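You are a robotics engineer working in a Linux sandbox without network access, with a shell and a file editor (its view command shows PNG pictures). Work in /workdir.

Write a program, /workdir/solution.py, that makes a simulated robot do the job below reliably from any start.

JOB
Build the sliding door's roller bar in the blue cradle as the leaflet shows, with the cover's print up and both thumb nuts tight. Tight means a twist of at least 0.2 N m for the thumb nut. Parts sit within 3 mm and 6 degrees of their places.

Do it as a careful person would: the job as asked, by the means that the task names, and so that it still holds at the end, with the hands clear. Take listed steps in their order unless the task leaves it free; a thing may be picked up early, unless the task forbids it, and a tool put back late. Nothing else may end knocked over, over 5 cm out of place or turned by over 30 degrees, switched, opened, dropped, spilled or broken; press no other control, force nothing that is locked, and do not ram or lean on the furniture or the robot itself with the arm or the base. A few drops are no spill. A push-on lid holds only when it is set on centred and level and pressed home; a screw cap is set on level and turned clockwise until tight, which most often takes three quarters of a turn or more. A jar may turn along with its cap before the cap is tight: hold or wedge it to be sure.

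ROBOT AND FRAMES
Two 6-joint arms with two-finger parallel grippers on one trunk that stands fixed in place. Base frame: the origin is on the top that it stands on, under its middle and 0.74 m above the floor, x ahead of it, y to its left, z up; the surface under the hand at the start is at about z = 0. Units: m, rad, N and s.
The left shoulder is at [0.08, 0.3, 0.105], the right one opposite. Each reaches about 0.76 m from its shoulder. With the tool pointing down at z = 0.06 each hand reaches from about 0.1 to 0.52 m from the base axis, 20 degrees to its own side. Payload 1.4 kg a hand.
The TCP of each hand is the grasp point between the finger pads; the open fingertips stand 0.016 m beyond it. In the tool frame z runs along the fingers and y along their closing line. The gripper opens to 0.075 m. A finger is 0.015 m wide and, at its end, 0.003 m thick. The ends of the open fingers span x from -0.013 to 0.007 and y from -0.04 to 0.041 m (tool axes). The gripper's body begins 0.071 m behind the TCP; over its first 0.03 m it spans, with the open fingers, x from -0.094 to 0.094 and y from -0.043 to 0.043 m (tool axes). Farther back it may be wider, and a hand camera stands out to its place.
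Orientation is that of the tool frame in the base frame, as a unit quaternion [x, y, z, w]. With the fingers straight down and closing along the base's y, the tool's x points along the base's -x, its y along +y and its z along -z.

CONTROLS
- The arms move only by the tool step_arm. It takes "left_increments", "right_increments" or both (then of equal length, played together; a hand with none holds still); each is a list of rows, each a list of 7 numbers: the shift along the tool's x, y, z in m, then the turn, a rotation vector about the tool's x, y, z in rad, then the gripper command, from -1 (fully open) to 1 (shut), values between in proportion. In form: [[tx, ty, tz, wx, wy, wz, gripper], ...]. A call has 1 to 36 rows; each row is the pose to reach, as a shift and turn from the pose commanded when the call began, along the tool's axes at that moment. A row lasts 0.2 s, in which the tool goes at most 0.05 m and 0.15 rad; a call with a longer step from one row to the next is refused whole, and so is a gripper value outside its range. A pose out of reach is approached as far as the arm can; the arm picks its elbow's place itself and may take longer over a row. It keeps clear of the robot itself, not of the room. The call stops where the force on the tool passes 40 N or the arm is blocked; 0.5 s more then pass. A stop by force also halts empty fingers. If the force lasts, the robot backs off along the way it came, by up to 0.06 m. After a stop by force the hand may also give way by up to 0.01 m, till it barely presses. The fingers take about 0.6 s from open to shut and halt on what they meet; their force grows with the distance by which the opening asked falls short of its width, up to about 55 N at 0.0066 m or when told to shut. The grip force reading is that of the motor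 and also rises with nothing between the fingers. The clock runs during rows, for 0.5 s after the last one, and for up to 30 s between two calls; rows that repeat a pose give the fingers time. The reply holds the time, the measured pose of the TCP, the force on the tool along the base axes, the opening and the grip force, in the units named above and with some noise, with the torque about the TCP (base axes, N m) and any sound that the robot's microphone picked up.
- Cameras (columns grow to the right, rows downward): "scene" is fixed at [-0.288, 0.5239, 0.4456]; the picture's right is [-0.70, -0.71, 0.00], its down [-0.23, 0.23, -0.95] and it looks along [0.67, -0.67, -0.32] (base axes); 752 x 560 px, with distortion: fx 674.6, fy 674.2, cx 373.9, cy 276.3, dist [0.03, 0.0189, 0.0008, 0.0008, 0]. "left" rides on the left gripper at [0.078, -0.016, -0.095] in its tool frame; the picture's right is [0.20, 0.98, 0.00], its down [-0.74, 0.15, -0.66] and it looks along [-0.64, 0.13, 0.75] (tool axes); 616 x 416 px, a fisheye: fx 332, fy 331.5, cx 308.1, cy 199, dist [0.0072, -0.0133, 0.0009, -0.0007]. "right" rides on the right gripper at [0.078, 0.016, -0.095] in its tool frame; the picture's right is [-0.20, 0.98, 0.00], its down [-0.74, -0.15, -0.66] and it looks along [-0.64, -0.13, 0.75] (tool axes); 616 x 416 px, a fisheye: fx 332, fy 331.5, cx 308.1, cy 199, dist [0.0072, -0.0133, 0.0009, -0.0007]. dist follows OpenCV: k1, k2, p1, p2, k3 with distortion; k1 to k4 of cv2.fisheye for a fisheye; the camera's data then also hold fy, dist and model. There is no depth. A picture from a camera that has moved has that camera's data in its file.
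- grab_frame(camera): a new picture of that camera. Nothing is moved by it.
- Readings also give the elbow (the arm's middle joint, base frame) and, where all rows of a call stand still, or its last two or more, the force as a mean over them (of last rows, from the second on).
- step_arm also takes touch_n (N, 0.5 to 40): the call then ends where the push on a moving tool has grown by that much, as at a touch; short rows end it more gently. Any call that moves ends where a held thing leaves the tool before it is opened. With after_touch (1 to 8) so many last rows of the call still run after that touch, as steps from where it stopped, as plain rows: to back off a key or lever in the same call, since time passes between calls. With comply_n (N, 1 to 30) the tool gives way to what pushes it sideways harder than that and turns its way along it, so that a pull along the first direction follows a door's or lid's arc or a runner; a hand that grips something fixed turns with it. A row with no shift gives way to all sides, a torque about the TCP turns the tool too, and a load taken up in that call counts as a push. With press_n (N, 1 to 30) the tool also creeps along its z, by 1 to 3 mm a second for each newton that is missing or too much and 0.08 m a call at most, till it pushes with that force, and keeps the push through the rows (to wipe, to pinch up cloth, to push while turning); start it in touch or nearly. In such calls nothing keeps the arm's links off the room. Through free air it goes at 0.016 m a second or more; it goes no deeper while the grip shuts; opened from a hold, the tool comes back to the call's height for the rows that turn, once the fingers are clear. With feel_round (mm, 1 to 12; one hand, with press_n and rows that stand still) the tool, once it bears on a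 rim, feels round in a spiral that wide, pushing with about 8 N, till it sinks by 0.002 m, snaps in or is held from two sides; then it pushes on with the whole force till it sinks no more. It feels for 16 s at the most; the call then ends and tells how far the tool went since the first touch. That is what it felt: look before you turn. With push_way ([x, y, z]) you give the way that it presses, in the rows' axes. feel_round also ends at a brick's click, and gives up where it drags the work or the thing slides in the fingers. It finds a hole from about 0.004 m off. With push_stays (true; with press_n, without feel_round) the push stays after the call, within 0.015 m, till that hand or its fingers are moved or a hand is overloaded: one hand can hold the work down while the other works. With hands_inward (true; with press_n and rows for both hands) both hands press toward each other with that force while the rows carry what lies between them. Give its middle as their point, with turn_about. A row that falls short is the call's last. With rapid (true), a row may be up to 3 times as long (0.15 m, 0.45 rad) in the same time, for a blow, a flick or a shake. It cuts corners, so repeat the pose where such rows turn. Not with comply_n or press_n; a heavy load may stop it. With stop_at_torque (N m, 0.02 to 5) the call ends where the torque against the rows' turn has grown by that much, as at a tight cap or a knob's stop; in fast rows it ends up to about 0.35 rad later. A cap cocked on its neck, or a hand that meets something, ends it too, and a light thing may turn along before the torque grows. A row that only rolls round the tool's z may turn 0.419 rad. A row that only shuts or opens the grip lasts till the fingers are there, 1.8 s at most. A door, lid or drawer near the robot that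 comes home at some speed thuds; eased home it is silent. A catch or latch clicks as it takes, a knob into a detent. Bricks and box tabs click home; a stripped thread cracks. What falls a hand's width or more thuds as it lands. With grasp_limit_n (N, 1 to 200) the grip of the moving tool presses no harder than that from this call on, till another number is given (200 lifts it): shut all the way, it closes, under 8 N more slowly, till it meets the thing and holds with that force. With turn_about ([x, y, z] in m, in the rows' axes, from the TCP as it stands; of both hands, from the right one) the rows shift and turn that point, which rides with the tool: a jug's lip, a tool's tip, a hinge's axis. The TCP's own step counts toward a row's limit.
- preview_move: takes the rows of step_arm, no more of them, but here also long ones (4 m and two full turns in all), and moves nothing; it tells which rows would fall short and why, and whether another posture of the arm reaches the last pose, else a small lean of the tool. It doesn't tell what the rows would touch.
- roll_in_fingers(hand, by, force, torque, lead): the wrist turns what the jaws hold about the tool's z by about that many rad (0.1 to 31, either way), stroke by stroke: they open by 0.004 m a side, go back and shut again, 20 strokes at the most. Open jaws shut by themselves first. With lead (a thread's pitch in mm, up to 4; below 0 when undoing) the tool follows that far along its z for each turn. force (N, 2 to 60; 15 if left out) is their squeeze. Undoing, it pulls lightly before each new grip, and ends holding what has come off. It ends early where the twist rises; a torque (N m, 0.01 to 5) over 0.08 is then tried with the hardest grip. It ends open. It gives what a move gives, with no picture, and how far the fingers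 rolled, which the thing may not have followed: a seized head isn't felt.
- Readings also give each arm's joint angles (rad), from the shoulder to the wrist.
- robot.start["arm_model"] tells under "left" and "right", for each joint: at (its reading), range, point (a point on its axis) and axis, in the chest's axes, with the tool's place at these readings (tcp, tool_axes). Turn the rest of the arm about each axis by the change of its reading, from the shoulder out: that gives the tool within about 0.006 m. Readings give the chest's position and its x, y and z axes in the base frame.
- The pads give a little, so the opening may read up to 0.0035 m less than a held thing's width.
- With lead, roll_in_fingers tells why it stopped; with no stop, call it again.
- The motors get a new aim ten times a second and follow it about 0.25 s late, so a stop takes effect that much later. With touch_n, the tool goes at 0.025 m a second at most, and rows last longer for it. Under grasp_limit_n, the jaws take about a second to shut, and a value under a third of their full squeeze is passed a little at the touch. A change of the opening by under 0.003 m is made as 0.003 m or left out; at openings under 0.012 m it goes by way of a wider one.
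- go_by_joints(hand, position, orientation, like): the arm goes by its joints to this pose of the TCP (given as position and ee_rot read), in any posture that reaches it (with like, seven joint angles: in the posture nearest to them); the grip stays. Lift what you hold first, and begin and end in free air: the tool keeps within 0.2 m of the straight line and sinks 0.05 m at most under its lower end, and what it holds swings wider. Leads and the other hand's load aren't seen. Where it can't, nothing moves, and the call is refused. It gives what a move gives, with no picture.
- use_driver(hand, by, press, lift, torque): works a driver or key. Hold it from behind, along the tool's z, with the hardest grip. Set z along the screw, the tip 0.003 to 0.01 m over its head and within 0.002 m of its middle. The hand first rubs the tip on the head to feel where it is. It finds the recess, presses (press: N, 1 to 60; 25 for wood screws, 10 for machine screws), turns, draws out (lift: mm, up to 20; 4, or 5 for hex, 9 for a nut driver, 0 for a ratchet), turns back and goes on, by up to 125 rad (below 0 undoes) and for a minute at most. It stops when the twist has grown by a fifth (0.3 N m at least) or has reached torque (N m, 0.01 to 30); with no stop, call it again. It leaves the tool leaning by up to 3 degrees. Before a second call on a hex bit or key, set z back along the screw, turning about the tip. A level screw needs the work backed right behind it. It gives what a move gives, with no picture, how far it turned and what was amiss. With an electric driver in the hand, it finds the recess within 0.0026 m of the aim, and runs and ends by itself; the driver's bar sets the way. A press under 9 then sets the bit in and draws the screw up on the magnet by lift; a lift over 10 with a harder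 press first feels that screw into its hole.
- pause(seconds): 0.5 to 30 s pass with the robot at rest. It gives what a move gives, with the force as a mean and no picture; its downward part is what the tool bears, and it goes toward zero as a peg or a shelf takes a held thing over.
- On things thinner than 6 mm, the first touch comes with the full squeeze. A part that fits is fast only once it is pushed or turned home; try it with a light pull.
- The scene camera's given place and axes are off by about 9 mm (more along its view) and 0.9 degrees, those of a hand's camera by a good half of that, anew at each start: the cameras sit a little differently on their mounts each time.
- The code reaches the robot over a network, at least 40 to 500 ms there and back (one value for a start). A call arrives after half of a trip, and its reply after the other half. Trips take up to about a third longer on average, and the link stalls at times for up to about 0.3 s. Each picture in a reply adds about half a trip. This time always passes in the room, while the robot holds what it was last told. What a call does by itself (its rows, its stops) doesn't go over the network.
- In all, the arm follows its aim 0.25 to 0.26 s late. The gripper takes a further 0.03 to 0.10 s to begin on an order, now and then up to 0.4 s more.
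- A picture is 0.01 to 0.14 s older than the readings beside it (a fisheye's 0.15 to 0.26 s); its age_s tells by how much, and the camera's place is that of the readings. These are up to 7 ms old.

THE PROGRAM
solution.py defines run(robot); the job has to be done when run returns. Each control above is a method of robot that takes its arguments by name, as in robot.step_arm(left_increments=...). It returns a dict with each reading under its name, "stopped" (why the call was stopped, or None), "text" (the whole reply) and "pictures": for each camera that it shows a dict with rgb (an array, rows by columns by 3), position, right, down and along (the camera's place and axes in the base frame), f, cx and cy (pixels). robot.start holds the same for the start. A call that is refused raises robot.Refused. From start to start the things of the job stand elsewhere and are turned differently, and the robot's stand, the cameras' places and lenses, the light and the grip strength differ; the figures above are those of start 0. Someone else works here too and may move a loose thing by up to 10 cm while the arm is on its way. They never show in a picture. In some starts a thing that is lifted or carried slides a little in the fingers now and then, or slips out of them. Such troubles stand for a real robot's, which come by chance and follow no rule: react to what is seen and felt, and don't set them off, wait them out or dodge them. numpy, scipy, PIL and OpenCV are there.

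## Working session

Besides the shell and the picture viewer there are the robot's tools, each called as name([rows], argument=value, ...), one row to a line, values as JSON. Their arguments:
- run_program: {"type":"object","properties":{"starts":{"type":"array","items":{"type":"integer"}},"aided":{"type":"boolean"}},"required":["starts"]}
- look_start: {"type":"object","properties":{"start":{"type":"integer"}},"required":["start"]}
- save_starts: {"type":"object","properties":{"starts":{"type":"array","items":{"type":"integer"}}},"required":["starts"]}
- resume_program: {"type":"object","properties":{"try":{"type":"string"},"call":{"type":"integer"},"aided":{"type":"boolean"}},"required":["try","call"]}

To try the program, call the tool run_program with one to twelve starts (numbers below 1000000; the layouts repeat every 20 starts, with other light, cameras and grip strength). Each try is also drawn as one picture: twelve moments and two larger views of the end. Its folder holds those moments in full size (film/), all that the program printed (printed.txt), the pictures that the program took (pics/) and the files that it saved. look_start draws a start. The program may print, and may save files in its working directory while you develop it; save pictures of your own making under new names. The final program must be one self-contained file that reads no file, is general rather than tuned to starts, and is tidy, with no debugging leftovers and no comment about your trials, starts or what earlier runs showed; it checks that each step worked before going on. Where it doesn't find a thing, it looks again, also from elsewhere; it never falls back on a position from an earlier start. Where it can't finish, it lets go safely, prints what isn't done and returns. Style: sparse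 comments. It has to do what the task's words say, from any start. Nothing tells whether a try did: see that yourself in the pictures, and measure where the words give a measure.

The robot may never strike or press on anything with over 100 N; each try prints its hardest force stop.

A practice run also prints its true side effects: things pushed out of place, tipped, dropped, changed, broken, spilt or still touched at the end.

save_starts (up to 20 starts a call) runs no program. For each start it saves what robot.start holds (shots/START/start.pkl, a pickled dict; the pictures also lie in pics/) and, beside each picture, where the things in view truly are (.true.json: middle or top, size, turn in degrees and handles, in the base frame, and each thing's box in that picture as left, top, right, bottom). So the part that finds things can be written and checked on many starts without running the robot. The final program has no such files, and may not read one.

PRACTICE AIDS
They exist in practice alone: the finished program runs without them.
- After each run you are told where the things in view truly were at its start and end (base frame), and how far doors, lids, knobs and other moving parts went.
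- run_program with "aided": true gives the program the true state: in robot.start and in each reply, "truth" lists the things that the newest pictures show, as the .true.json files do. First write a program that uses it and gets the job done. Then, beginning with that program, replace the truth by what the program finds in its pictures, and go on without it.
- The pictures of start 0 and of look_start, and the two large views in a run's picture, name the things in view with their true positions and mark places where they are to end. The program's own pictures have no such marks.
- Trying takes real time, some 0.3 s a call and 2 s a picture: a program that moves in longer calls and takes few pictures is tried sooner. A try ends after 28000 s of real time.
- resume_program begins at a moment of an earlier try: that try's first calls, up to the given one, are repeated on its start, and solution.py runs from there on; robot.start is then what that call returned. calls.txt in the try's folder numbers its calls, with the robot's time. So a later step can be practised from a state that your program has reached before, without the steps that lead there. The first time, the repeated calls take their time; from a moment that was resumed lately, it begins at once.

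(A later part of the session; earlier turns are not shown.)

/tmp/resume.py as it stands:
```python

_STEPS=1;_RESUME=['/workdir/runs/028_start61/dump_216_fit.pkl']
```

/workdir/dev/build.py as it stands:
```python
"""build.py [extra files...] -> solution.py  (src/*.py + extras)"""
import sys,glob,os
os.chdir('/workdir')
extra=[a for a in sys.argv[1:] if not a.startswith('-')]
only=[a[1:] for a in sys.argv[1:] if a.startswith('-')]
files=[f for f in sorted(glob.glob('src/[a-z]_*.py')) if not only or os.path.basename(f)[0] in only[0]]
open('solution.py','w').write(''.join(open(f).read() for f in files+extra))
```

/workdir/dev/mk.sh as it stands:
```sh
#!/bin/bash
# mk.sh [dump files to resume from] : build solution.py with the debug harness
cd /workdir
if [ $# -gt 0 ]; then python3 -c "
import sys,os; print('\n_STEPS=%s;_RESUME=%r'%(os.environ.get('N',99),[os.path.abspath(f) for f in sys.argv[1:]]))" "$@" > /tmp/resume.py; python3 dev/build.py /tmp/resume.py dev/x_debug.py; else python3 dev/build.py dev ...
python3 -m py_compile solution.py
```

```bash
cd /workdir && cat src/d_view.py src/f_world.py
```

```text
# ---------------------------------------------------------------- pictures

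class Blob:
    """A patch of one colour, made of one or more loops of pixels."""

    def __init__(self, colour, loops, bare=1.0):
        self.colour, self.loops, self.bare = colour, loops, bare
        moments = cv2.moments(cv2.convexHull(np.vstack(loops).astype(np.float32)))
        self.area = moments["m00"] + 1e-9
        self.middle = np.array([moments["m10"], moments["m01"]]) / self.area

    def overlap(self, other):
        """Likeness in shape and size, from 0 to 1."""
        masks = np.zeros((2, 80, 80), np.uint8)
        for mask, blob in zip(masks, (self, other)):
            for loop in blob.loops:
                cv2.fillPoly(mask, [((loop - blob.middle) * 36 / self.area ** 0.5 + 40).astype(np.int32)], 1)
        return masks.all(0).sum() / masks.any(0).sum()


class View:
    """A hand camera's picture with the arm's state. Poses given to it are in the camera's frame."""

    def __init__(self, picture, arm):
        self.rgb, self.arm, self.pose = picture["rgb"], arm, arm.hand() @ arm.mount()
        self.q, self.slack, self.width = arm.q, arm.q - arm.aim, arm.width
        self.focal = np.array([picture["f"], picture["fy"]])
        self.centre = np.array([picture["cx"], picture["cy"]])
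        self.bend = np.r_[np.array(picture["dist"])[::-1], 1]
        self.corner = np.array(self.rgb.shape[1::-1]) - 1
        self.mix, self.colours, self.blobs = np.eye(3), None, []

    def project(self, points):
        out = np.hypot(points[..., 0], points[..., 1]) + 1e-12
        angle = np.arctan2(out, points[..., 2])
        scale = angle * np.polyval(self.bend, np.minimum(angle, 1.4) ** 2) / out
        return points[..., :2] * scale[..., None] * self.focal + self.centre

    def slope(self, pose, points):
        """Pixels of the points, and how they follow a nudge of their pose."""
        seen = apply(pose, points)
        pixels = self.project(seen)
        shift = np.stack([(self.project(seen + 1e-6 * axis) - pixels) / 1e-6 for axis in pose[:3, :3].T], -1)
        return pixels, np.concatenate([shift, np.cross(points[:, None], shift)], -1)

    def ground(self, pixels, z):
        """Where pixels' rays meet a level plane in the base frame; far off if they don't."""
        off = (pixels - self.centre) / self.focal
        angle = out = norm(off) + 1e-12
        for _ in range(4):
            angle = out / np.polyval(self.bend, angle ** 2)
        rays = np.concatenate([off * (np.sin(angle) / out)[..., None], np.cos(angle)[..., None]], -1)
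        rays = rays @ self.pose[:3, :3].T
        return self.pose[:3, 3] + rays * ((z - self.pose[2, 3]) / np.minimum(rays[..., 2], -0.01))[..., None]

    def sees(self, pose):
        return inv(self.pose) @ pose

    def range(self, pose):
        return norm(pose[:3, 3] - self.pose[:3, 3])

    def colour_at(self, points):
        pixels = self.project(points)
        column, row = np.moveaxis(np.clip(pixels + 0.5, 0, self.corner).astype(int), -1, 0)
        return self.colours[row, column]

    def silhouette(self, shape, pose):
        mask = np.zeros(self.rgb.shape[:2], np.uint8)
        for k, corners in enumerate(shape.solids):
            seen = apply(pose, np.vstack([corners, shape.points[shape.solid == k]]))
            seen = seen[seen[:, 2] > 0.005]
            if len(seen) > 2:
                loop = seen[cv2.convexHull((seen[:, :2] / seen[:, 2:]).astype(np.float32), returnPoints=False)[:, 0]]
                loop = np.linspace(loop, np.roll(loop, -1, 0), 5, axis=1).reshape(-1, 3)
                cv2.fillPoly(mask, [(self.project(loop) * 8).astype(np.int32)], 1, shift=3)
        return mask

    def without(self, parts):
        """The same view with these (shape, pose) pairs blanked out."""
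        known = np.zeros_like(self.colours)
        for part in parts:
            known |= self.silhouette(*part)
        view = copy.copy(self)
        view.colours = np.where(cv2.dilate(known, np.ones((7, 7))), HIDDEN, self.colours)
        return view

    def outline(self, shape, pose):
        pixels = [self.project(apply(pose, corners)).astype(np.float32) for corners in shape.solids]
        return Blob(shape.colour, [cv2.convexHull(corners)[:, 0] for corners in pixels])

    def gripper(self):
        eye = inv(self.arm.mount())
        return [(shape, eye @ frame(Y * side * self.width / 2)) for side, shape in FINGERS.items()] + [(PALM, eye)]

    def tones(self):
        log = np.log(cv2.GaussianBlur(self.rgb.astype(np.float32), (0, 0), 0.8) + 8)
        return np.dstack([log[..., 1], log[..., 0] - log[..., 1], log[..., 2] - log[..., 1]])

    def hidden(self):
        return cv2.dilate(sum(self.silhouette(*part) for part in self.gripper()), np.ones((5, 5))) > 0

    def ground_tones(self):
        pixels = grid(np.arange(4, self.corner[0], 8), np.arange(4, self.corner[1], 8))
        column, row = pixels[norm(self.ground(pixels, 0)[:, :2] - [0.3, 0]) < 0.3].T
        return self.tones()[row, column][~self.hidden()[row, column]]

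    def classify(self):
        """Sorts the pixels by colour, taking the table's colour as the reference."""
        tone, hidden = self.tones(), self.hidden()
        light, red, blue = np.moveaxis(tone - self.arm.table.astype(np.float32), -1, 0)
        hue, strength = np.degrees(np.arctan2(-blue, red)), np.hypot(red, blue)
        self.colours = np.select(
            [hidden, (strength > 0.42) & (hue > 65) & (hue < 100), (strength > 0.3) & (hue > 20) & (hue < 63),
             (strength > 0.4) & (abs(hue) < 20), (red < -0.3) & (blue > 0.2), (light < -0.75) & (strength < 0.36),
             (blue - red > 0.11) & (strength < 0.4), strength < 0.13],
            [HIDDEN, BRASS, ORANGE, RED, BLUE, BLACK, GREY, TABLE], OTHER).astype(np.uint8)
        self.colours[:2] = self.colours[-2:] = self.colours[:, :2] = self.colours[:, -2:] = HIDDEN
        # Shadows change brightness only, so brightness counts less in finding edges.
        shade = unit(np.exp([self.arm.table[1], 0, self.arm.table[2]]))
        self.mix = (np.eye(3) - 0.7 * np.outer(shade, shade)).astype(np.float32)
        self.blobs = self.find_blobs()

    def patches(self, colour):
        mask = (self.colours == colour) | (self.colours == BLACK) & (colour == GREY)
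        mask = cv2.morphologyEx(mask.astype(np.uint8), cv2.MORPH_OPEN, np.ones((3, 3)))
        return cv2.findContours(mask, cv2.RETR_EXTERNAL, cv2.CHAIN_APPROX_NONE)[0]

    def find_blobs(self):
        found = []
        for colour in (BRASS, ORANGE, RED, BLACK, GREY):
            for contour in self.patches(colour):
                if not 30 < cv2.contourArea(cv2.convexHull(contour)) < min(20000, 1.5 * cv2.contourArea(contour)):
                    continue
                edge = contour[:, 0]
                outward = unit(edge - edge.mean(0))
                column, row = np.clip(edge + 3 * outward + 0.5, 0, self.corner).astype(int).T
                around = self.colours[row, column]
                if (around == HIDDEN).mean() < 0.03:
                    found.append(Blob(colour, [edge + 0.7 * outward], (around == TABLE).mean()))
        return found

    def find_edges(self, image, pixels, normals, reach):
        """How far along each normal the best edge lies, and its contrast."""
        steps = np.arange(-np.ceil(reach) - 2.5, np.ceil(reach) + 2.6, 0.5)
        profile = 0
        for aside in (-1.5, -0.5, 0.5, 1.5):
            line = pixels[:, None] + normals[:, None] * steps[:, None] + (normals[:, ::-1] * [aside, -aside])[:, None]
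            profile += cv2.remap(image, line.astype(np.float32), None, cv2.INTER_LINEAR, None, cv2.BORDER_REPLICATE)
        rise = 2 * (profile[:, 3:-1] - profile[:, 1:-3]) + profile[:, 4:] - profile[:, :-4]
        rise, steps = norm(rise @ self.mix) / 16, steps[3:-3]
        before, here, after = rise[:, :-2], rise[:, 1:-1], rise[:, 2:]
        merit = ((here >= before) & (here > after)) * np.sqrt(here) * np.exp(-0.5 * (steps / reach) ** 2)
        best = np.arange(len(pixels)), merit.argmax(1)
        fine = 0.25 * (before - after)[best] / np.minimum((before - 2 * here + after)[best], -1e-6)
        return steps[best[1]] + np.clip(fine, -0.5, 0.5), here[best] * (merit[best] > 0)


# ---------------------------------------------------------------- what is known

# Shares of a thing's outline that have to show.
SEEN, WELL_SEEN = 0.57, 0.7
UPRIGHT = np.array([0, 0, 0.1 * MM, 0.002, 0.002, 0])
KINDS_OF = {colour: [kind for kind in SMALL if SHAPES[kind].colour == colour]
            for colour in (BRASS, ORANGE, RED, BLACK, GREY)}


class Thing:
    """Its pose is in the base frame or, while an arm holds it, in that arm's tool frame."""

    def __init__(self, kind, pose, shape=None, holder=None):
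        self.kind, self.pose, self.shape, self.holder = kind, pose, shape or SHAPES[kind], holder
        self.at, self.fitted, self.sightings, self.nearest = None, False, 0, np.inf
        self.setbacks, self.given_up = collections.Counter(), False

    def placed(self):
        return self.holder.hand() @ self.pose if self.holder else self.pose

    def turn_at(self, goal):
        """The turn, of those that leave its shape the same, that takes the goal nearest to its pose."""
        yaw, step = yaw_of(inv(goal) @ self.placed()), 2 * np.pi / (self.shape.turns or 1e6)
        return flat(0, 0, 0, step * round(yaw / step))

    def miss(self, goal):
        return offset(inv(goal @ self.turn_at(goal)) @ self.placed())


class Estimate:
    """One Kalman filter over both arms' errors and the poses of all things."""

    def __init__(self, arms):
        self.arms, self.things = arms, []
        self.cov = np.diag(np.tile(ERROR_SPREAD, 2) ** 2)
        for k, arm in enumerate(arms):
            arm.at = np.arange(36) + 36 * k

    def all(self, *kinds):
        return [thing for thing in self.things if thing.kind in kinds]

    def add(self, thing, spread):
        thing.at = len(self.cov) + np.arange(6)
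        self.things.append(thing)
        self.cov = np.pad(self.cov, (0, 6))
        self.loosen(thing, spread)
        return thing

    def forget(self, thing):
        self.cov = np.delete(np.delete(self.cov, thing.at, 0), thing.at, 1)
        self.things.remove(thing)
        for k, other in enumerate(self.things):
            other.at = 72 + 6 * k + np.arange(6)

    def loosen(self, thing, spread):
        """The spread is along and about the thing's axes, or the tool's if it is held."""
        axes = np.kron(np.eye(2), thing.pose[:3, :3].T if thing.holder else np.eye(3)) * spread
        self.cov[np.ix_(thing.at, thing.at)] += axes @ axes.T

    def shift(self, change):
        for arm in self.arms:
            arm.errors = arm.errors + change[arm.at]
        for thing in self.things:
            thing.pose = thing.pose @ nudge(change[thing.at])

    def update(self, measure, rounds):
        """Iterated update; measure(round) yields (slope, information, gradient) for each piece of evidence."""
        total = np.zeros(len(self.cov))
        for setting in rounds:
            information, gradient = np.zeros_like(self.cov), np.zeros_like(total)
            for slope, weight, pull in measure(setting):
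                used = np.nonzero(slope.any(0))[0]
                information[np.ix_(used, used)] += slope[:, used].T @ weight @ slope[:, used]
                gradient += slope.T @ pull
            system = np.eye(len(total)) + self.cov @ information
            step = -np.linalg.solve(system, self.cov @ gradient + total)
            self.shift(step)
            total += step
        self.cov = np.linalg.solve(system, self.cov)
        self.cov = (self.cov + self.cov.T) / 2

    def travelled(self, arm, q):
        """The joints' play is less and less the same as the arm moves on."""
        keep, at = 0.98 * np.exp(-norm(q - arm.noted) / 0.5), arm.at[PLAY]
        arm.errors[PLAY] *= keep
        arm.noted = q
        self.cov[at] *= keep
        self.cov[:, at] *= keep
        self.cov[at, at] += (1 - keep ** 2) * ERROR_SPREAD[PLAY] ** 2

    def hand_over(self, thing, arm, taken):
        """Moves a thing's pose from the base frame into the tool frame, or back."""
        self.travelled(arm, arm.q)
        within = inv(arm.hand()) @ thing.pose if taken else thing.pose
        link = np.eye(len(self.cov))
        link[np.ix_(thing.at, arm.at)] = adjoint(inv(within)) @ arm.slope(arm.q, arm.q - arm.aim) * (-1 if taken else 1)
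        self.cov = link @ self.cov @ link.T
        thing.pose, thing.holder, arm.held = (within, arm, thing) if taken else (arm.hand() @ within, None, None)

    def squeeze(self, thing, grip):
        """The fingers centre what they hold and square it to themselves."""
        centre, across = apply(grip, PAD), grip[:3, 1]
        if not thing.shape.turns:
            across = unit(thing.pose[1, :3] * [1, 1, 0])
        self.loosen(thing, [0.3 * MM, 5 * MM, 0.2 * MM, 0.05, 0.01, 0.1])

        def measure(_):
            axes, slope = thing.pose[:3, :3], np.zeros((3, len(self.cov)))
            slope[0, thing.at] = np.r_[axes[1], -axes[1] @ skew(centre)]
            slope[1:, thing.at[3:]] = -axes[::2] @ skew(across)
            weight = np.diag(np.array([0.15 * MM, 0.01, 0.01]) ** -2)
            yield slope, weight, weight @ np.r_[apply(thing.pose, centre)[1], axes[::2] @ across]

        self.update(measure, range(2))

    def tie(self, thing, base, seat, spread):
        """Takes in that a thing sits at this place on its base."""
        slope = np.zeros((6, len(self.cov)))
        slope[:, thing.at], slope[:, base.at] = np.eye(6), -adjoint(inv(seat))
        weight = np.diag(np.r_[np.ones(5), thing.shape.sided] / np.square(spread))
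        self.update(lambda _: [(slope, weight, weight @ offset(inv(base.pose @ seat) @ thing.pose))], range(3))

    def sights(self, view, things):
        """Each thing's pose in the camera's frame, and how that follows the state."""
        arm, mount = view.arm, view.arm.mount()
        view.pose = arm.hand_at(view.q, view.slack) @ mount
        moving = adjoint(inv(mount)) @ arm.slope(view.q, view.slack)
        for thing in things:
            pose = inv(mount if thing.holder else view.pose) @ thing.pose
            slope, back = np.zeros((6, len(self.cov))), -adjoint(inv(pose))
            if not thing.holder:
                slope[:, arm.at] = back @ moving
            slope[:, arm.at[MOUNT]] = back
            if thing.at is not None:
                slope[:, thing.at] = np.eye(6)
            yield pose, slope

    def spots(self, view, things):
        """The things' middles in the picture, and how those follow the state."""
        pixels, slopes = np.zeros((len(things), 2)), np.zeros((len(things), 2, len(self.cov)))
        for k, (pose, slope) in enumerate(self.sights(view, things)):
            pixel, local = view.slope(pose, things[k].shape.middle[None])
            pixels[k], slopes[k] = pixel[0], local[0] @ slope
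        return pixels, slopes

    def pair(self, view, blobs):
        """The largest set of (thing, blob) pairs that agree with one camera pose."""
        things = [t for t in self.all(*SMALL) if not t.holder]
        pixels, slopes = self.spots(view, things)
        areas = [view.outline(t.shape, view.sees(t.pose)).area for t in things]
        options = np.array([(i, j) for i, t in enumerate(things) for j, b in enumerate(blobs)
                            if b.colour == t.shape.colour and 0.68 < b.area / areas[i] < 1.4
                            and norm(b.middle - pixels[i]) < 120]).reshape(-1, 2)
        if not len(options):
            return []
        slopes = slopes[options[:, 0]].reshape(2 * len(options), -1)
        noise = np.repeat([1.0 + 0.06 * blobs[j].area ** 0.5 for j in options[:, 1]], 2)
        start = np.array([blobs[j].middle - pixels[i] for i, j in options]), slopes @ self.cov @ slopes.T
        rows = np.arange(len(noise)).reshape(-1, 2)
        best = 0, []
        for first in range(len(options)):
            miss, spread = start[0], start[1] + np.diag(noise ** 2)
            free, chosen, score = np.ones(len(options), bool), [], 0
            while free.any():
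                own = inv(spread[rows[:, :, None], rows[:, None]] + 1e-6 * np.eye(2))
                cost = np.where(free, np.einsum("ni,nij,nj->n", miss, own, miss), np.inf)
                k = cost.argmin() if chosen else first
                if cost[k] > 13:
                    break
                gain = spread[:, rows[k]] @ own[k]
                miss, spread = miss - (gain @ miss[k]).reshape(-1, 2), spread - gain @ spread[rows[k]]
                free &= (options != options[k]).all(1)
                chosen.append(k)
                score += 16 - cost[k]
            best = max(best, (score, chosen))
        return [(things[i], blobs[j]) for i, j in options[best[1]]]

    def centre_on(self, view, pairs):
        def measure(_):
            for (_, blob), pixel, slope in zip(pairs, *self.spots(view, [thing for thing, _ in pairs])):
                weight = (1.0 + 0.06 * blob.area ** 0.5) ** -2
                yield slope, weight * np.eye(2), weight * (pixel - blob.middle)

        self.update(measure, range(2))
        list(self.sights(view, []))

    def blockers(self, view):
        things = [t for t in self.things if t.holder in (None, view.arm)]
        return view.gripper() + [(t.shape, pose) for t, (pose, _) in zip(things, self.sights(view, things))]

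    @staticmethod
    def in_sight(view, shape, pose, points, blockers):
        """Which of a shape's points are in the picture and not behind something else."""
        seen = apply(pose, points)
        pixels = view.project(seen)
        clear = (pixels > 4).all(1) & (pixels < view.corner - 4).all(1)
        for other, place in blockers:
            middle = apply(place, other.middle)
            near = clear & (norm(np.cross(unit(seen), middle)) < other.radius + 2 * MM)
            if near.any() and not (other is shape and np.allclose(place, pose, atol=1e-4)):
                back = inv(place)
                targets = apply(back, seen[near])
                within = other.entry(back[:3, 3], targets, 0.7 * MM)
                clear[near] = (within > 1 - 1.5 * MM / norm(seen[near]))
        return clear

    def visible_edges(self, view, shape, pose, blockers):
        index, outline = shape.edges(inv(pose)[:3, 3])
        clear = self.in_sight(view, shape, pose, shape.points[index], blockers)
        clear &= norm(np.cross(unit(apply(pose, shape.points[index])), shape.along[index] @ pose[:3, :3].T)) > 0.3
        return index[clear], outline[clear]

    @staticmethod
    def match(view, image, shape, pose, index, reach):
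        """For edge points: the miss in pixels, its slope, the contrast, and the sign of an outward miss."""
        pixels, slope = view.slope(pose, shape.points[index])
        normals = unit((slope[..., :3] @ shape.along[index][..., None])[..., 0])[:, ::-1] * [1, -1]
        miss, contrast = view.find_edges(image, pixels, normals, reach)
        slope = (normals[..., None] * slope).sum(1)
        return -miss, slope, contrast, normals, np.sign((slope[:, :3] * (shape.one + shape.two)[index]).sum(1))

    def trace(self, view, things, reaches):
        """Fits the things' edges to the picture. Gives for each the share of its outline that was found."""
        image, edges, found = view.rgb.astype(np.float32), {}, {}

        def measure(reach):
            if reach in (reaches[0], reaches[-2]):
                blockers = self.blockers(view)
                for thing, (pose, _) in zip(things, self.sights(view, things)):
                    edges[thing] = self.visible_edges(view, thing.shape, pose, blockers)
            for thing, (pose, chain) in zip(things, self.sights(view, things)):
                index, outline = edges[thing]
                if reach > 2 or thing.kind == "finger":
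                    index, outline = index[outline], outline[outline]
                if outline.sum() < 8:
                    continue
                miss, slope, contrast, normals, outward = self.match(view, image, thing.shape, pose, index, reach)
                hits = (abs(miss) < 1) & (contrast > 2)
                found[thing] = hits[outline].mean()
                if thing.kind in ("plate", "cover") and norm(pose[:3, 3]) < 0.22:
                    across = hits[abs(thing.shape.along[index, 0]) < 0.7]
                    found[thing] = found[thing] ** 0.5 * min((across.sum() + 4) / (len(across) + 5) + 0.25, 1)
                weight = np.clip((contrast - 1.5) / 5, 0, 1) / (1 + (miss / (0.3 * reach)) ** 2) ** 2 / 0.5 ** 2
                if reach <= 2 and found[thing] < 0.4:
                    continue
                # All edges of a thing share a small shift and a swelling.
                slope = np.c_[slope, normals, outward * outline]
                full = slope.T @ (np.c_[slope, miss] * weight[:, None])
                full[6:, 6:9] += np.diag(np.array([0.2, 0.2, 0.3]) ** -2)
                full = full[:6] - full[:6, 6:9] @ np.linalg.solve(full[6:, 6:9], full[6:])
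                yield chain, full[:, :6], full[:, 9]

        self.update(measure, reaches)
        list(self.sights(view, []))
        return found

    @staticmethod
    def likeliest(view, thing, poses):
        """Of these poses of a held thing, the few at which its colour shows best."""
        points = np.vstack([thing.shape.points[::3], thing.shape.face])
        colours = view.colour_at(apply(inv(view.arm.mount()) @ poses, points))
        return poses[np.argsort((colours == TABLE).sum(1) - (colours == thing.shape.colour).sum(1))[:12]]

    def refind(self, view, thing, poses, spread):
        """Fits a thing afresh from each of these poses and keeps the best. Gives the share of its outline."""
        trial, before = copy.copy(self), thing.pose

        def best_of(starts, reaches):
            fits = []
            for thing.pose in starts:
                trial.cov = np.zeros_like(self.cov)
                trial.loosen(thing, spread)
                fits.append((trial.trace(view, [thing], reaches).get(thing, 0), thing.pose))
            return max(fits, key=lambda fit: fit[0] - 4 * norm((fit[1] - before)[:3, 3]))

        share, thing.pose = best_of(poses, [14, 9, 5, 3, 2, 1.5])
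        if thing.kind in LONG:
            share, thing.pose = best_of([thing.pose @ flat(x, 0, 0) for x in np.arange(-12, 13, 1.5) * MM], [2, 2, 1.5])
        if share < SEEN:
            thing.pose = before
            return share
        self.loosen(thing, spread)
        return self.trace(view, [thing], [3, 2, 1.5]).get(thing, 0)

    def fit_mount(self, views):
        """Finds the camera's place on the hand from the fingers, which stay dark in all pictures."""
        view = copy.copy(views[0])
        lightest = np.max([v.rgb.mean(2) for v in views], 0)
        dark = np.percentile(lightest[view.hidden()], 15)
        view.rgb = np.dstack([3 * np.clip(lightest, dark + 20, dark + 80)] * 3)
        fingers = [Thing("finger", frame(Y * side * view.width / 2), FINGERS[side], view.arm) for side in FINGERS]
        return self.trace(view, fingers, [30, 30, 24, 18, 12, 8, 5, 3, 2, 1.5])
```

```bash
cd /workdir && cat dev/x_debug.py | head -120; dev/mk.sh; df -h /workdir | tail -1; du -sh runs
```

```text
import pickle, os, time, traceback, functools
np.set_printoptions(precision=1,suppress=True,linewidth=220)
_U=np.r_[[1e3]*3,[1/DEG]*3]; _F=None; _S=dict(depth=0,pic=dict(left=0,right=0),calls=0,t=0,truth={},snaps=[])
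def _log(*a):
    global _F
    _F=_F or open('log.txt','w',buffering=1); print('  '*_S['depth']+' '.join(str(x) for x in a),file=_F)
def _fmt(x):
    if isinstance(x,Arm): return x.side[0].upper()
    if isinstance(x,Thing): return '%s%s'%(x.kind,'(held)' if x.holder else (x.pose[:3,3]*1e3).round().astype(int))
    if isinstance(x,Step): return '%s@%s'%(x.kind,(x.seat[:2,3]*1e3).round().astype(int))
    if isinstance(x,np.ndarray) and x.shape==(4,4): return 'T%s'%(x[:3,3]*1e3).round().astype(int)
    if isinstance(x,np.ndarray): return str(x.round(2).tolist()) if x.size<=6 else 'arr'
    if isinstance(x,(float,np.floating)): return '%.3g'%x
    if isinstance(x,list) and len(x)>5: return ''
    if isinstance(x,(tuple,list)): return '('+' '.join(_fmt(y) for y in x[:8])+')'
    if isinstance(x,dict):
        a=_S['arm']; near=sorted(x,key=lambda t:norm((t.pose if t.holder else inv(a.hand())@t.pose)[:3,3])-t.shape.radius/2-(t.holder is not None))[:3]
        return '{'+' '.join('%s:%.2f'%(k.kind,x[k]) for k in near)+'}'
    return 'fn' if callable(x) else '' if isinstance(x,View) else str(x)
class _Rec:
    def __init__(s,robot): s.r=robot; s.start=robot.start; s.Refused=robot.Refused; s.log=[('start',{},s.slim(robot.start))]
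    def slim(s,d):
        d=dict(d); d['pictures']={k:{a:b for a,b in p.items() if a!='rgb'} for k,p in (d.get('pictures') or {}).items()}; return d
    def __getattr__(s,name):
        def f(**kw):
            try: d=getattr(s.r,name)(**kw)
            except s.Refused as e: _log('REFUSED',name,e); raise
            s.log.append((name,kw,s.slim(d))); _S['calls']+=1; _S['t']=d.get('time',_S['t'])
            if name=='grab_frame': _S['pic'][kw['camera']]+=1; _S['truth']=d.get('truth') or []
            opts={k:v for k,v in kw.items() if 'increments' not in k and k!='push_way'}
            if name not in('grab_frame','go_by_joints') and (d['stopped'] or set(opts)-{'touch_n','grasp_limit_n','stop_at_torque'} or 'reach' in d['text'] or 'sound' in d['text']):
                side='left' if 'left_increments' in kw or kw.get('hand')=='left' else 'right'
                _log('#%d'%_S['calls'],name,opts,'F',d[side+'_wrist_force'],'T',d[side+'_ft_torque'][2],'w',d[side+'_grip_width'],'|',' / '.join(l for l in d['text'].split('\n') if not l.startswith(('left_','right_','chest','time','left joints','right joints')))[:400])
            return d
        return f
def _wrap(cls,name,nest=True,after=None):
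    f=getattr(cls,name)
    def g(self,*a,**kw):
        head='%s %s'%(name,' '.join([_fmt(x) for x in a]+['%s=%s'%(k,_fmt(v)) for k,v in kw.items()]))
        if nest: _log('[%d #%d] %s'%(_S['t'],_S['calls'],head)); _S['depth']+=1
        try: r=f(self,*a,**kw)
        finally: _S['depth']-=nest
        extra=after(self,r,*a) if after else ''
        _log(*(['  ->',_fmt(r),extra] if nest else [head,'->',_fmt(r),extra])); return r
    setattr(cls,name,g)
_absorb=Scene.absorb
def _snap(self,view):
    v=copy.copy(view); v.rgb=v.colours=None; v.blobs=[]; st=(v,self.arms,self.things,self.cov.astype(np.float32))
    pickle.dump((_S['calls'],view.arm.side,_S['pic'][view.arm.side],pickle.dumps(_plain(st))),_S.setdefault('sf',None) or _S.__setitem__('sf',open('snaps.pkl','wb')) or _S['sf']); _S['sf'].flush()
    _S['arm']=view.arm; before=view.arm.hand_at(view.q,view.slack); T={t:t.pose.copy() for t in self.things}; r=_absorb(self,view)
    _S['jump']=offset(inv(before)@view.arm.hand_at(view.q,view.slack))*_U; _S['new']=[_fmt(t) for t in self.things if t not in T]; _S['gone']=[_fmt(t) for t in T if t not in self.things]
    h=view.arm.held; _S['slid']=(np.kron(np.eye(2),h.pose[:3,:3])@offset(inv(T[h])@h.pose))*_U if h in T else ''
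    return r
def _plain(st):
    v,arms,things,cov=st
    return dict(view={k:x for k,x in vars(v).items() if k!='arm'},arms=[{k:x for k,x in vars(a).items() if k not in('held','chain')} for a in arms],cov=cov,
                things=[dict({k:x for k,x in vars(t).items() if k not in('shape','holder','step','setbacks')},holder=t.holder and t.holder.side) for t in things])
Scene.absorb=_snap
_wrap(Mover,'look',False,lambda s,r,a:'#%d jump %s'%(_S['calls'],_S['jump'])+''.join(' %s %s'%(k,_S[k]) for k in('slid','new','gone') if len(_S[k])))
_wrap(Mover,'arrive',False,lambda s,r,a,h,*_:'miss %s'%(np.r_[a.hand()[:3,3]-h[:3,3],offset(inv(h)@a.hand())[3:]]*_U))
_wrap(Mover,'travel',False); _wrap(Scene,'refind',False)
_wrap(Builder,'plan',False,lambda s,r,st:'pitch %d lean %d'%(round(-np.arcsin(r.hand[2,0])/DEG),round(np.arcsin(r.hand[2,1])/DEG))+('' if r.grip<0 else ' width %d'%(GRIPS[st.kind].widths[r[3]]*1e3)))
for _n in _NESTED if '_NESTED' in dir() else ('survey','fit','grasp','insert','set_down','put_aside','tighten','rake'): _wrap(Builder,_n,True,(lambda s,r,p:'width %.1f'%(p.arm.width*1e3)) if _n=='grasp' else None)
def _after(name,f):
    g=getattr(Builder,name)
    def h(s,*a,**k):
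        held=[(x.held,x.held.pose) for x in s.arms if x.held]; r=g(s,*a,**k); f(s,r,held,*a); return r
    setattr(Builder,name,h)
_after('line_up',lambda s,r,h,arm,step:r and _log('hover',arm.held.miss(s.goal(step))*_U))
_after('lower',lambda s,r,h,arm,goal,force=12:_log('down' if force<20 else 'pressed',arm.held.miss(goal)*_U))
_after('watch',lambda s,r,h,arm:_log('dropped') if not r else (abs(offset(h[0][0].pose@inv(h[0][1]))*_U)>[2,2,2,5,5,5]).any() and _log('slipped',offset(h[0][0].pose@inv(h[0][1]))*_U))
_after('check',lambda s,r,h,arm,t,step:_log('released',t.miss(s.goal(step))*_U,r))
_after('follow_nut',lambda s,r,h,arm,t,g:_log('nut',t.miss(s.goal(s.steps[0]))[:3]*1e3,len(r)))
_co=Builder.carry_out
def _co2(s,step):
    try: return _co(s,step)
    except Exception: _log(traceback.format_exc()); raise
Builder.carry_out=_co2
class _P(pickle.Pickler):
    def persistent_id(s,o):
        if isinstance(o,type) and globals().get(o.__name__) is o: return 'class '+o.__name__
        if isinstance(o,Shape): return [k for k,v in SHAPES.items() if v is o][0]
        if isinstance(o,_Rec): return 'robot'
        if isinstance(o,np.ndarray) and o.ndim==3 and o.dtype==np.uint8: return 'rgb'
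def _dump(b,tag,*a):
    _S['dumps']=_S.get('dumps',0)+(tag!='fit')
    if _S['dumps']<8 or tag=='fit':
        with open('dump_%d_%s.pkl'%(_S['calls'],tag),'wb') as f: _P(f).dump((b,a))
def _on(cls,name,bad):
    f=getattr(cls,name)
    def g(self,*a,**kw):
        r=f(self,*a,**kw)
        if bad(r): _dump(self,name,*a)
        return r
    setattr(cls,name,g)
_on(Mover,'arrive',lambda r:not r); _on(Builder,'plan',lambda r:r.cost>12)
_fit=Builder.fit
def _fit2(self,step):
    _dump(self,'fit',STEPS.index(step)); return _fit(self,step)
Builder.fit=_fit2
class _L(pickle.Unpickler):
    def persistent_load(s,k): return globals()[k[6:]] if k.startswith('class ') else SHAPES.get(k)
_run=run
if '_RESUME' in dir():
    def _run(R):
        f,=[f for f in _RESUME if np.allclose(_L(open(f,'rb')).load()[0].arms[1].q,np.array(R.start['right_joint angles'])[ACTIVE],atol=0.004)
            and np.allclose(_L(open(f,'rb')).load()[0].arms[0].q,np.array(R.start['left_joint angles'])[ACTIVE],atol=0.004)]
        b,(k,)=_L(open(f,'rb')).load(); b.robot=R; [vars(t).setdefault('given_up',False) for t in b.scene.things]; [vars(a).setdefault('headings',[-50,-30,-15,0,12]) for a in b.arms]; _log('resumed',f); b.steps=STEPS[k:k+_STEPS]; b.time=R.start['time']; b.assemble(); print(len(b.steps),'left')
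def run(robot):
    R=_Rec(robot); t=time.process_time()
    try: _run(R)
    except Exception: _log(traceback.format_exc()); print(traceback.format_exc()[-600:])
    print('calls',_S['calls'],'pics',sum(_S['pic'].values()),'sim',round(_S['t']),'cpu',round(time.process_time()-t)); pickle.dump(R.log,open('log.pkl','wb'))
/dev/vda        252G  6.1G   76G   8% /
4.5G	runs
```

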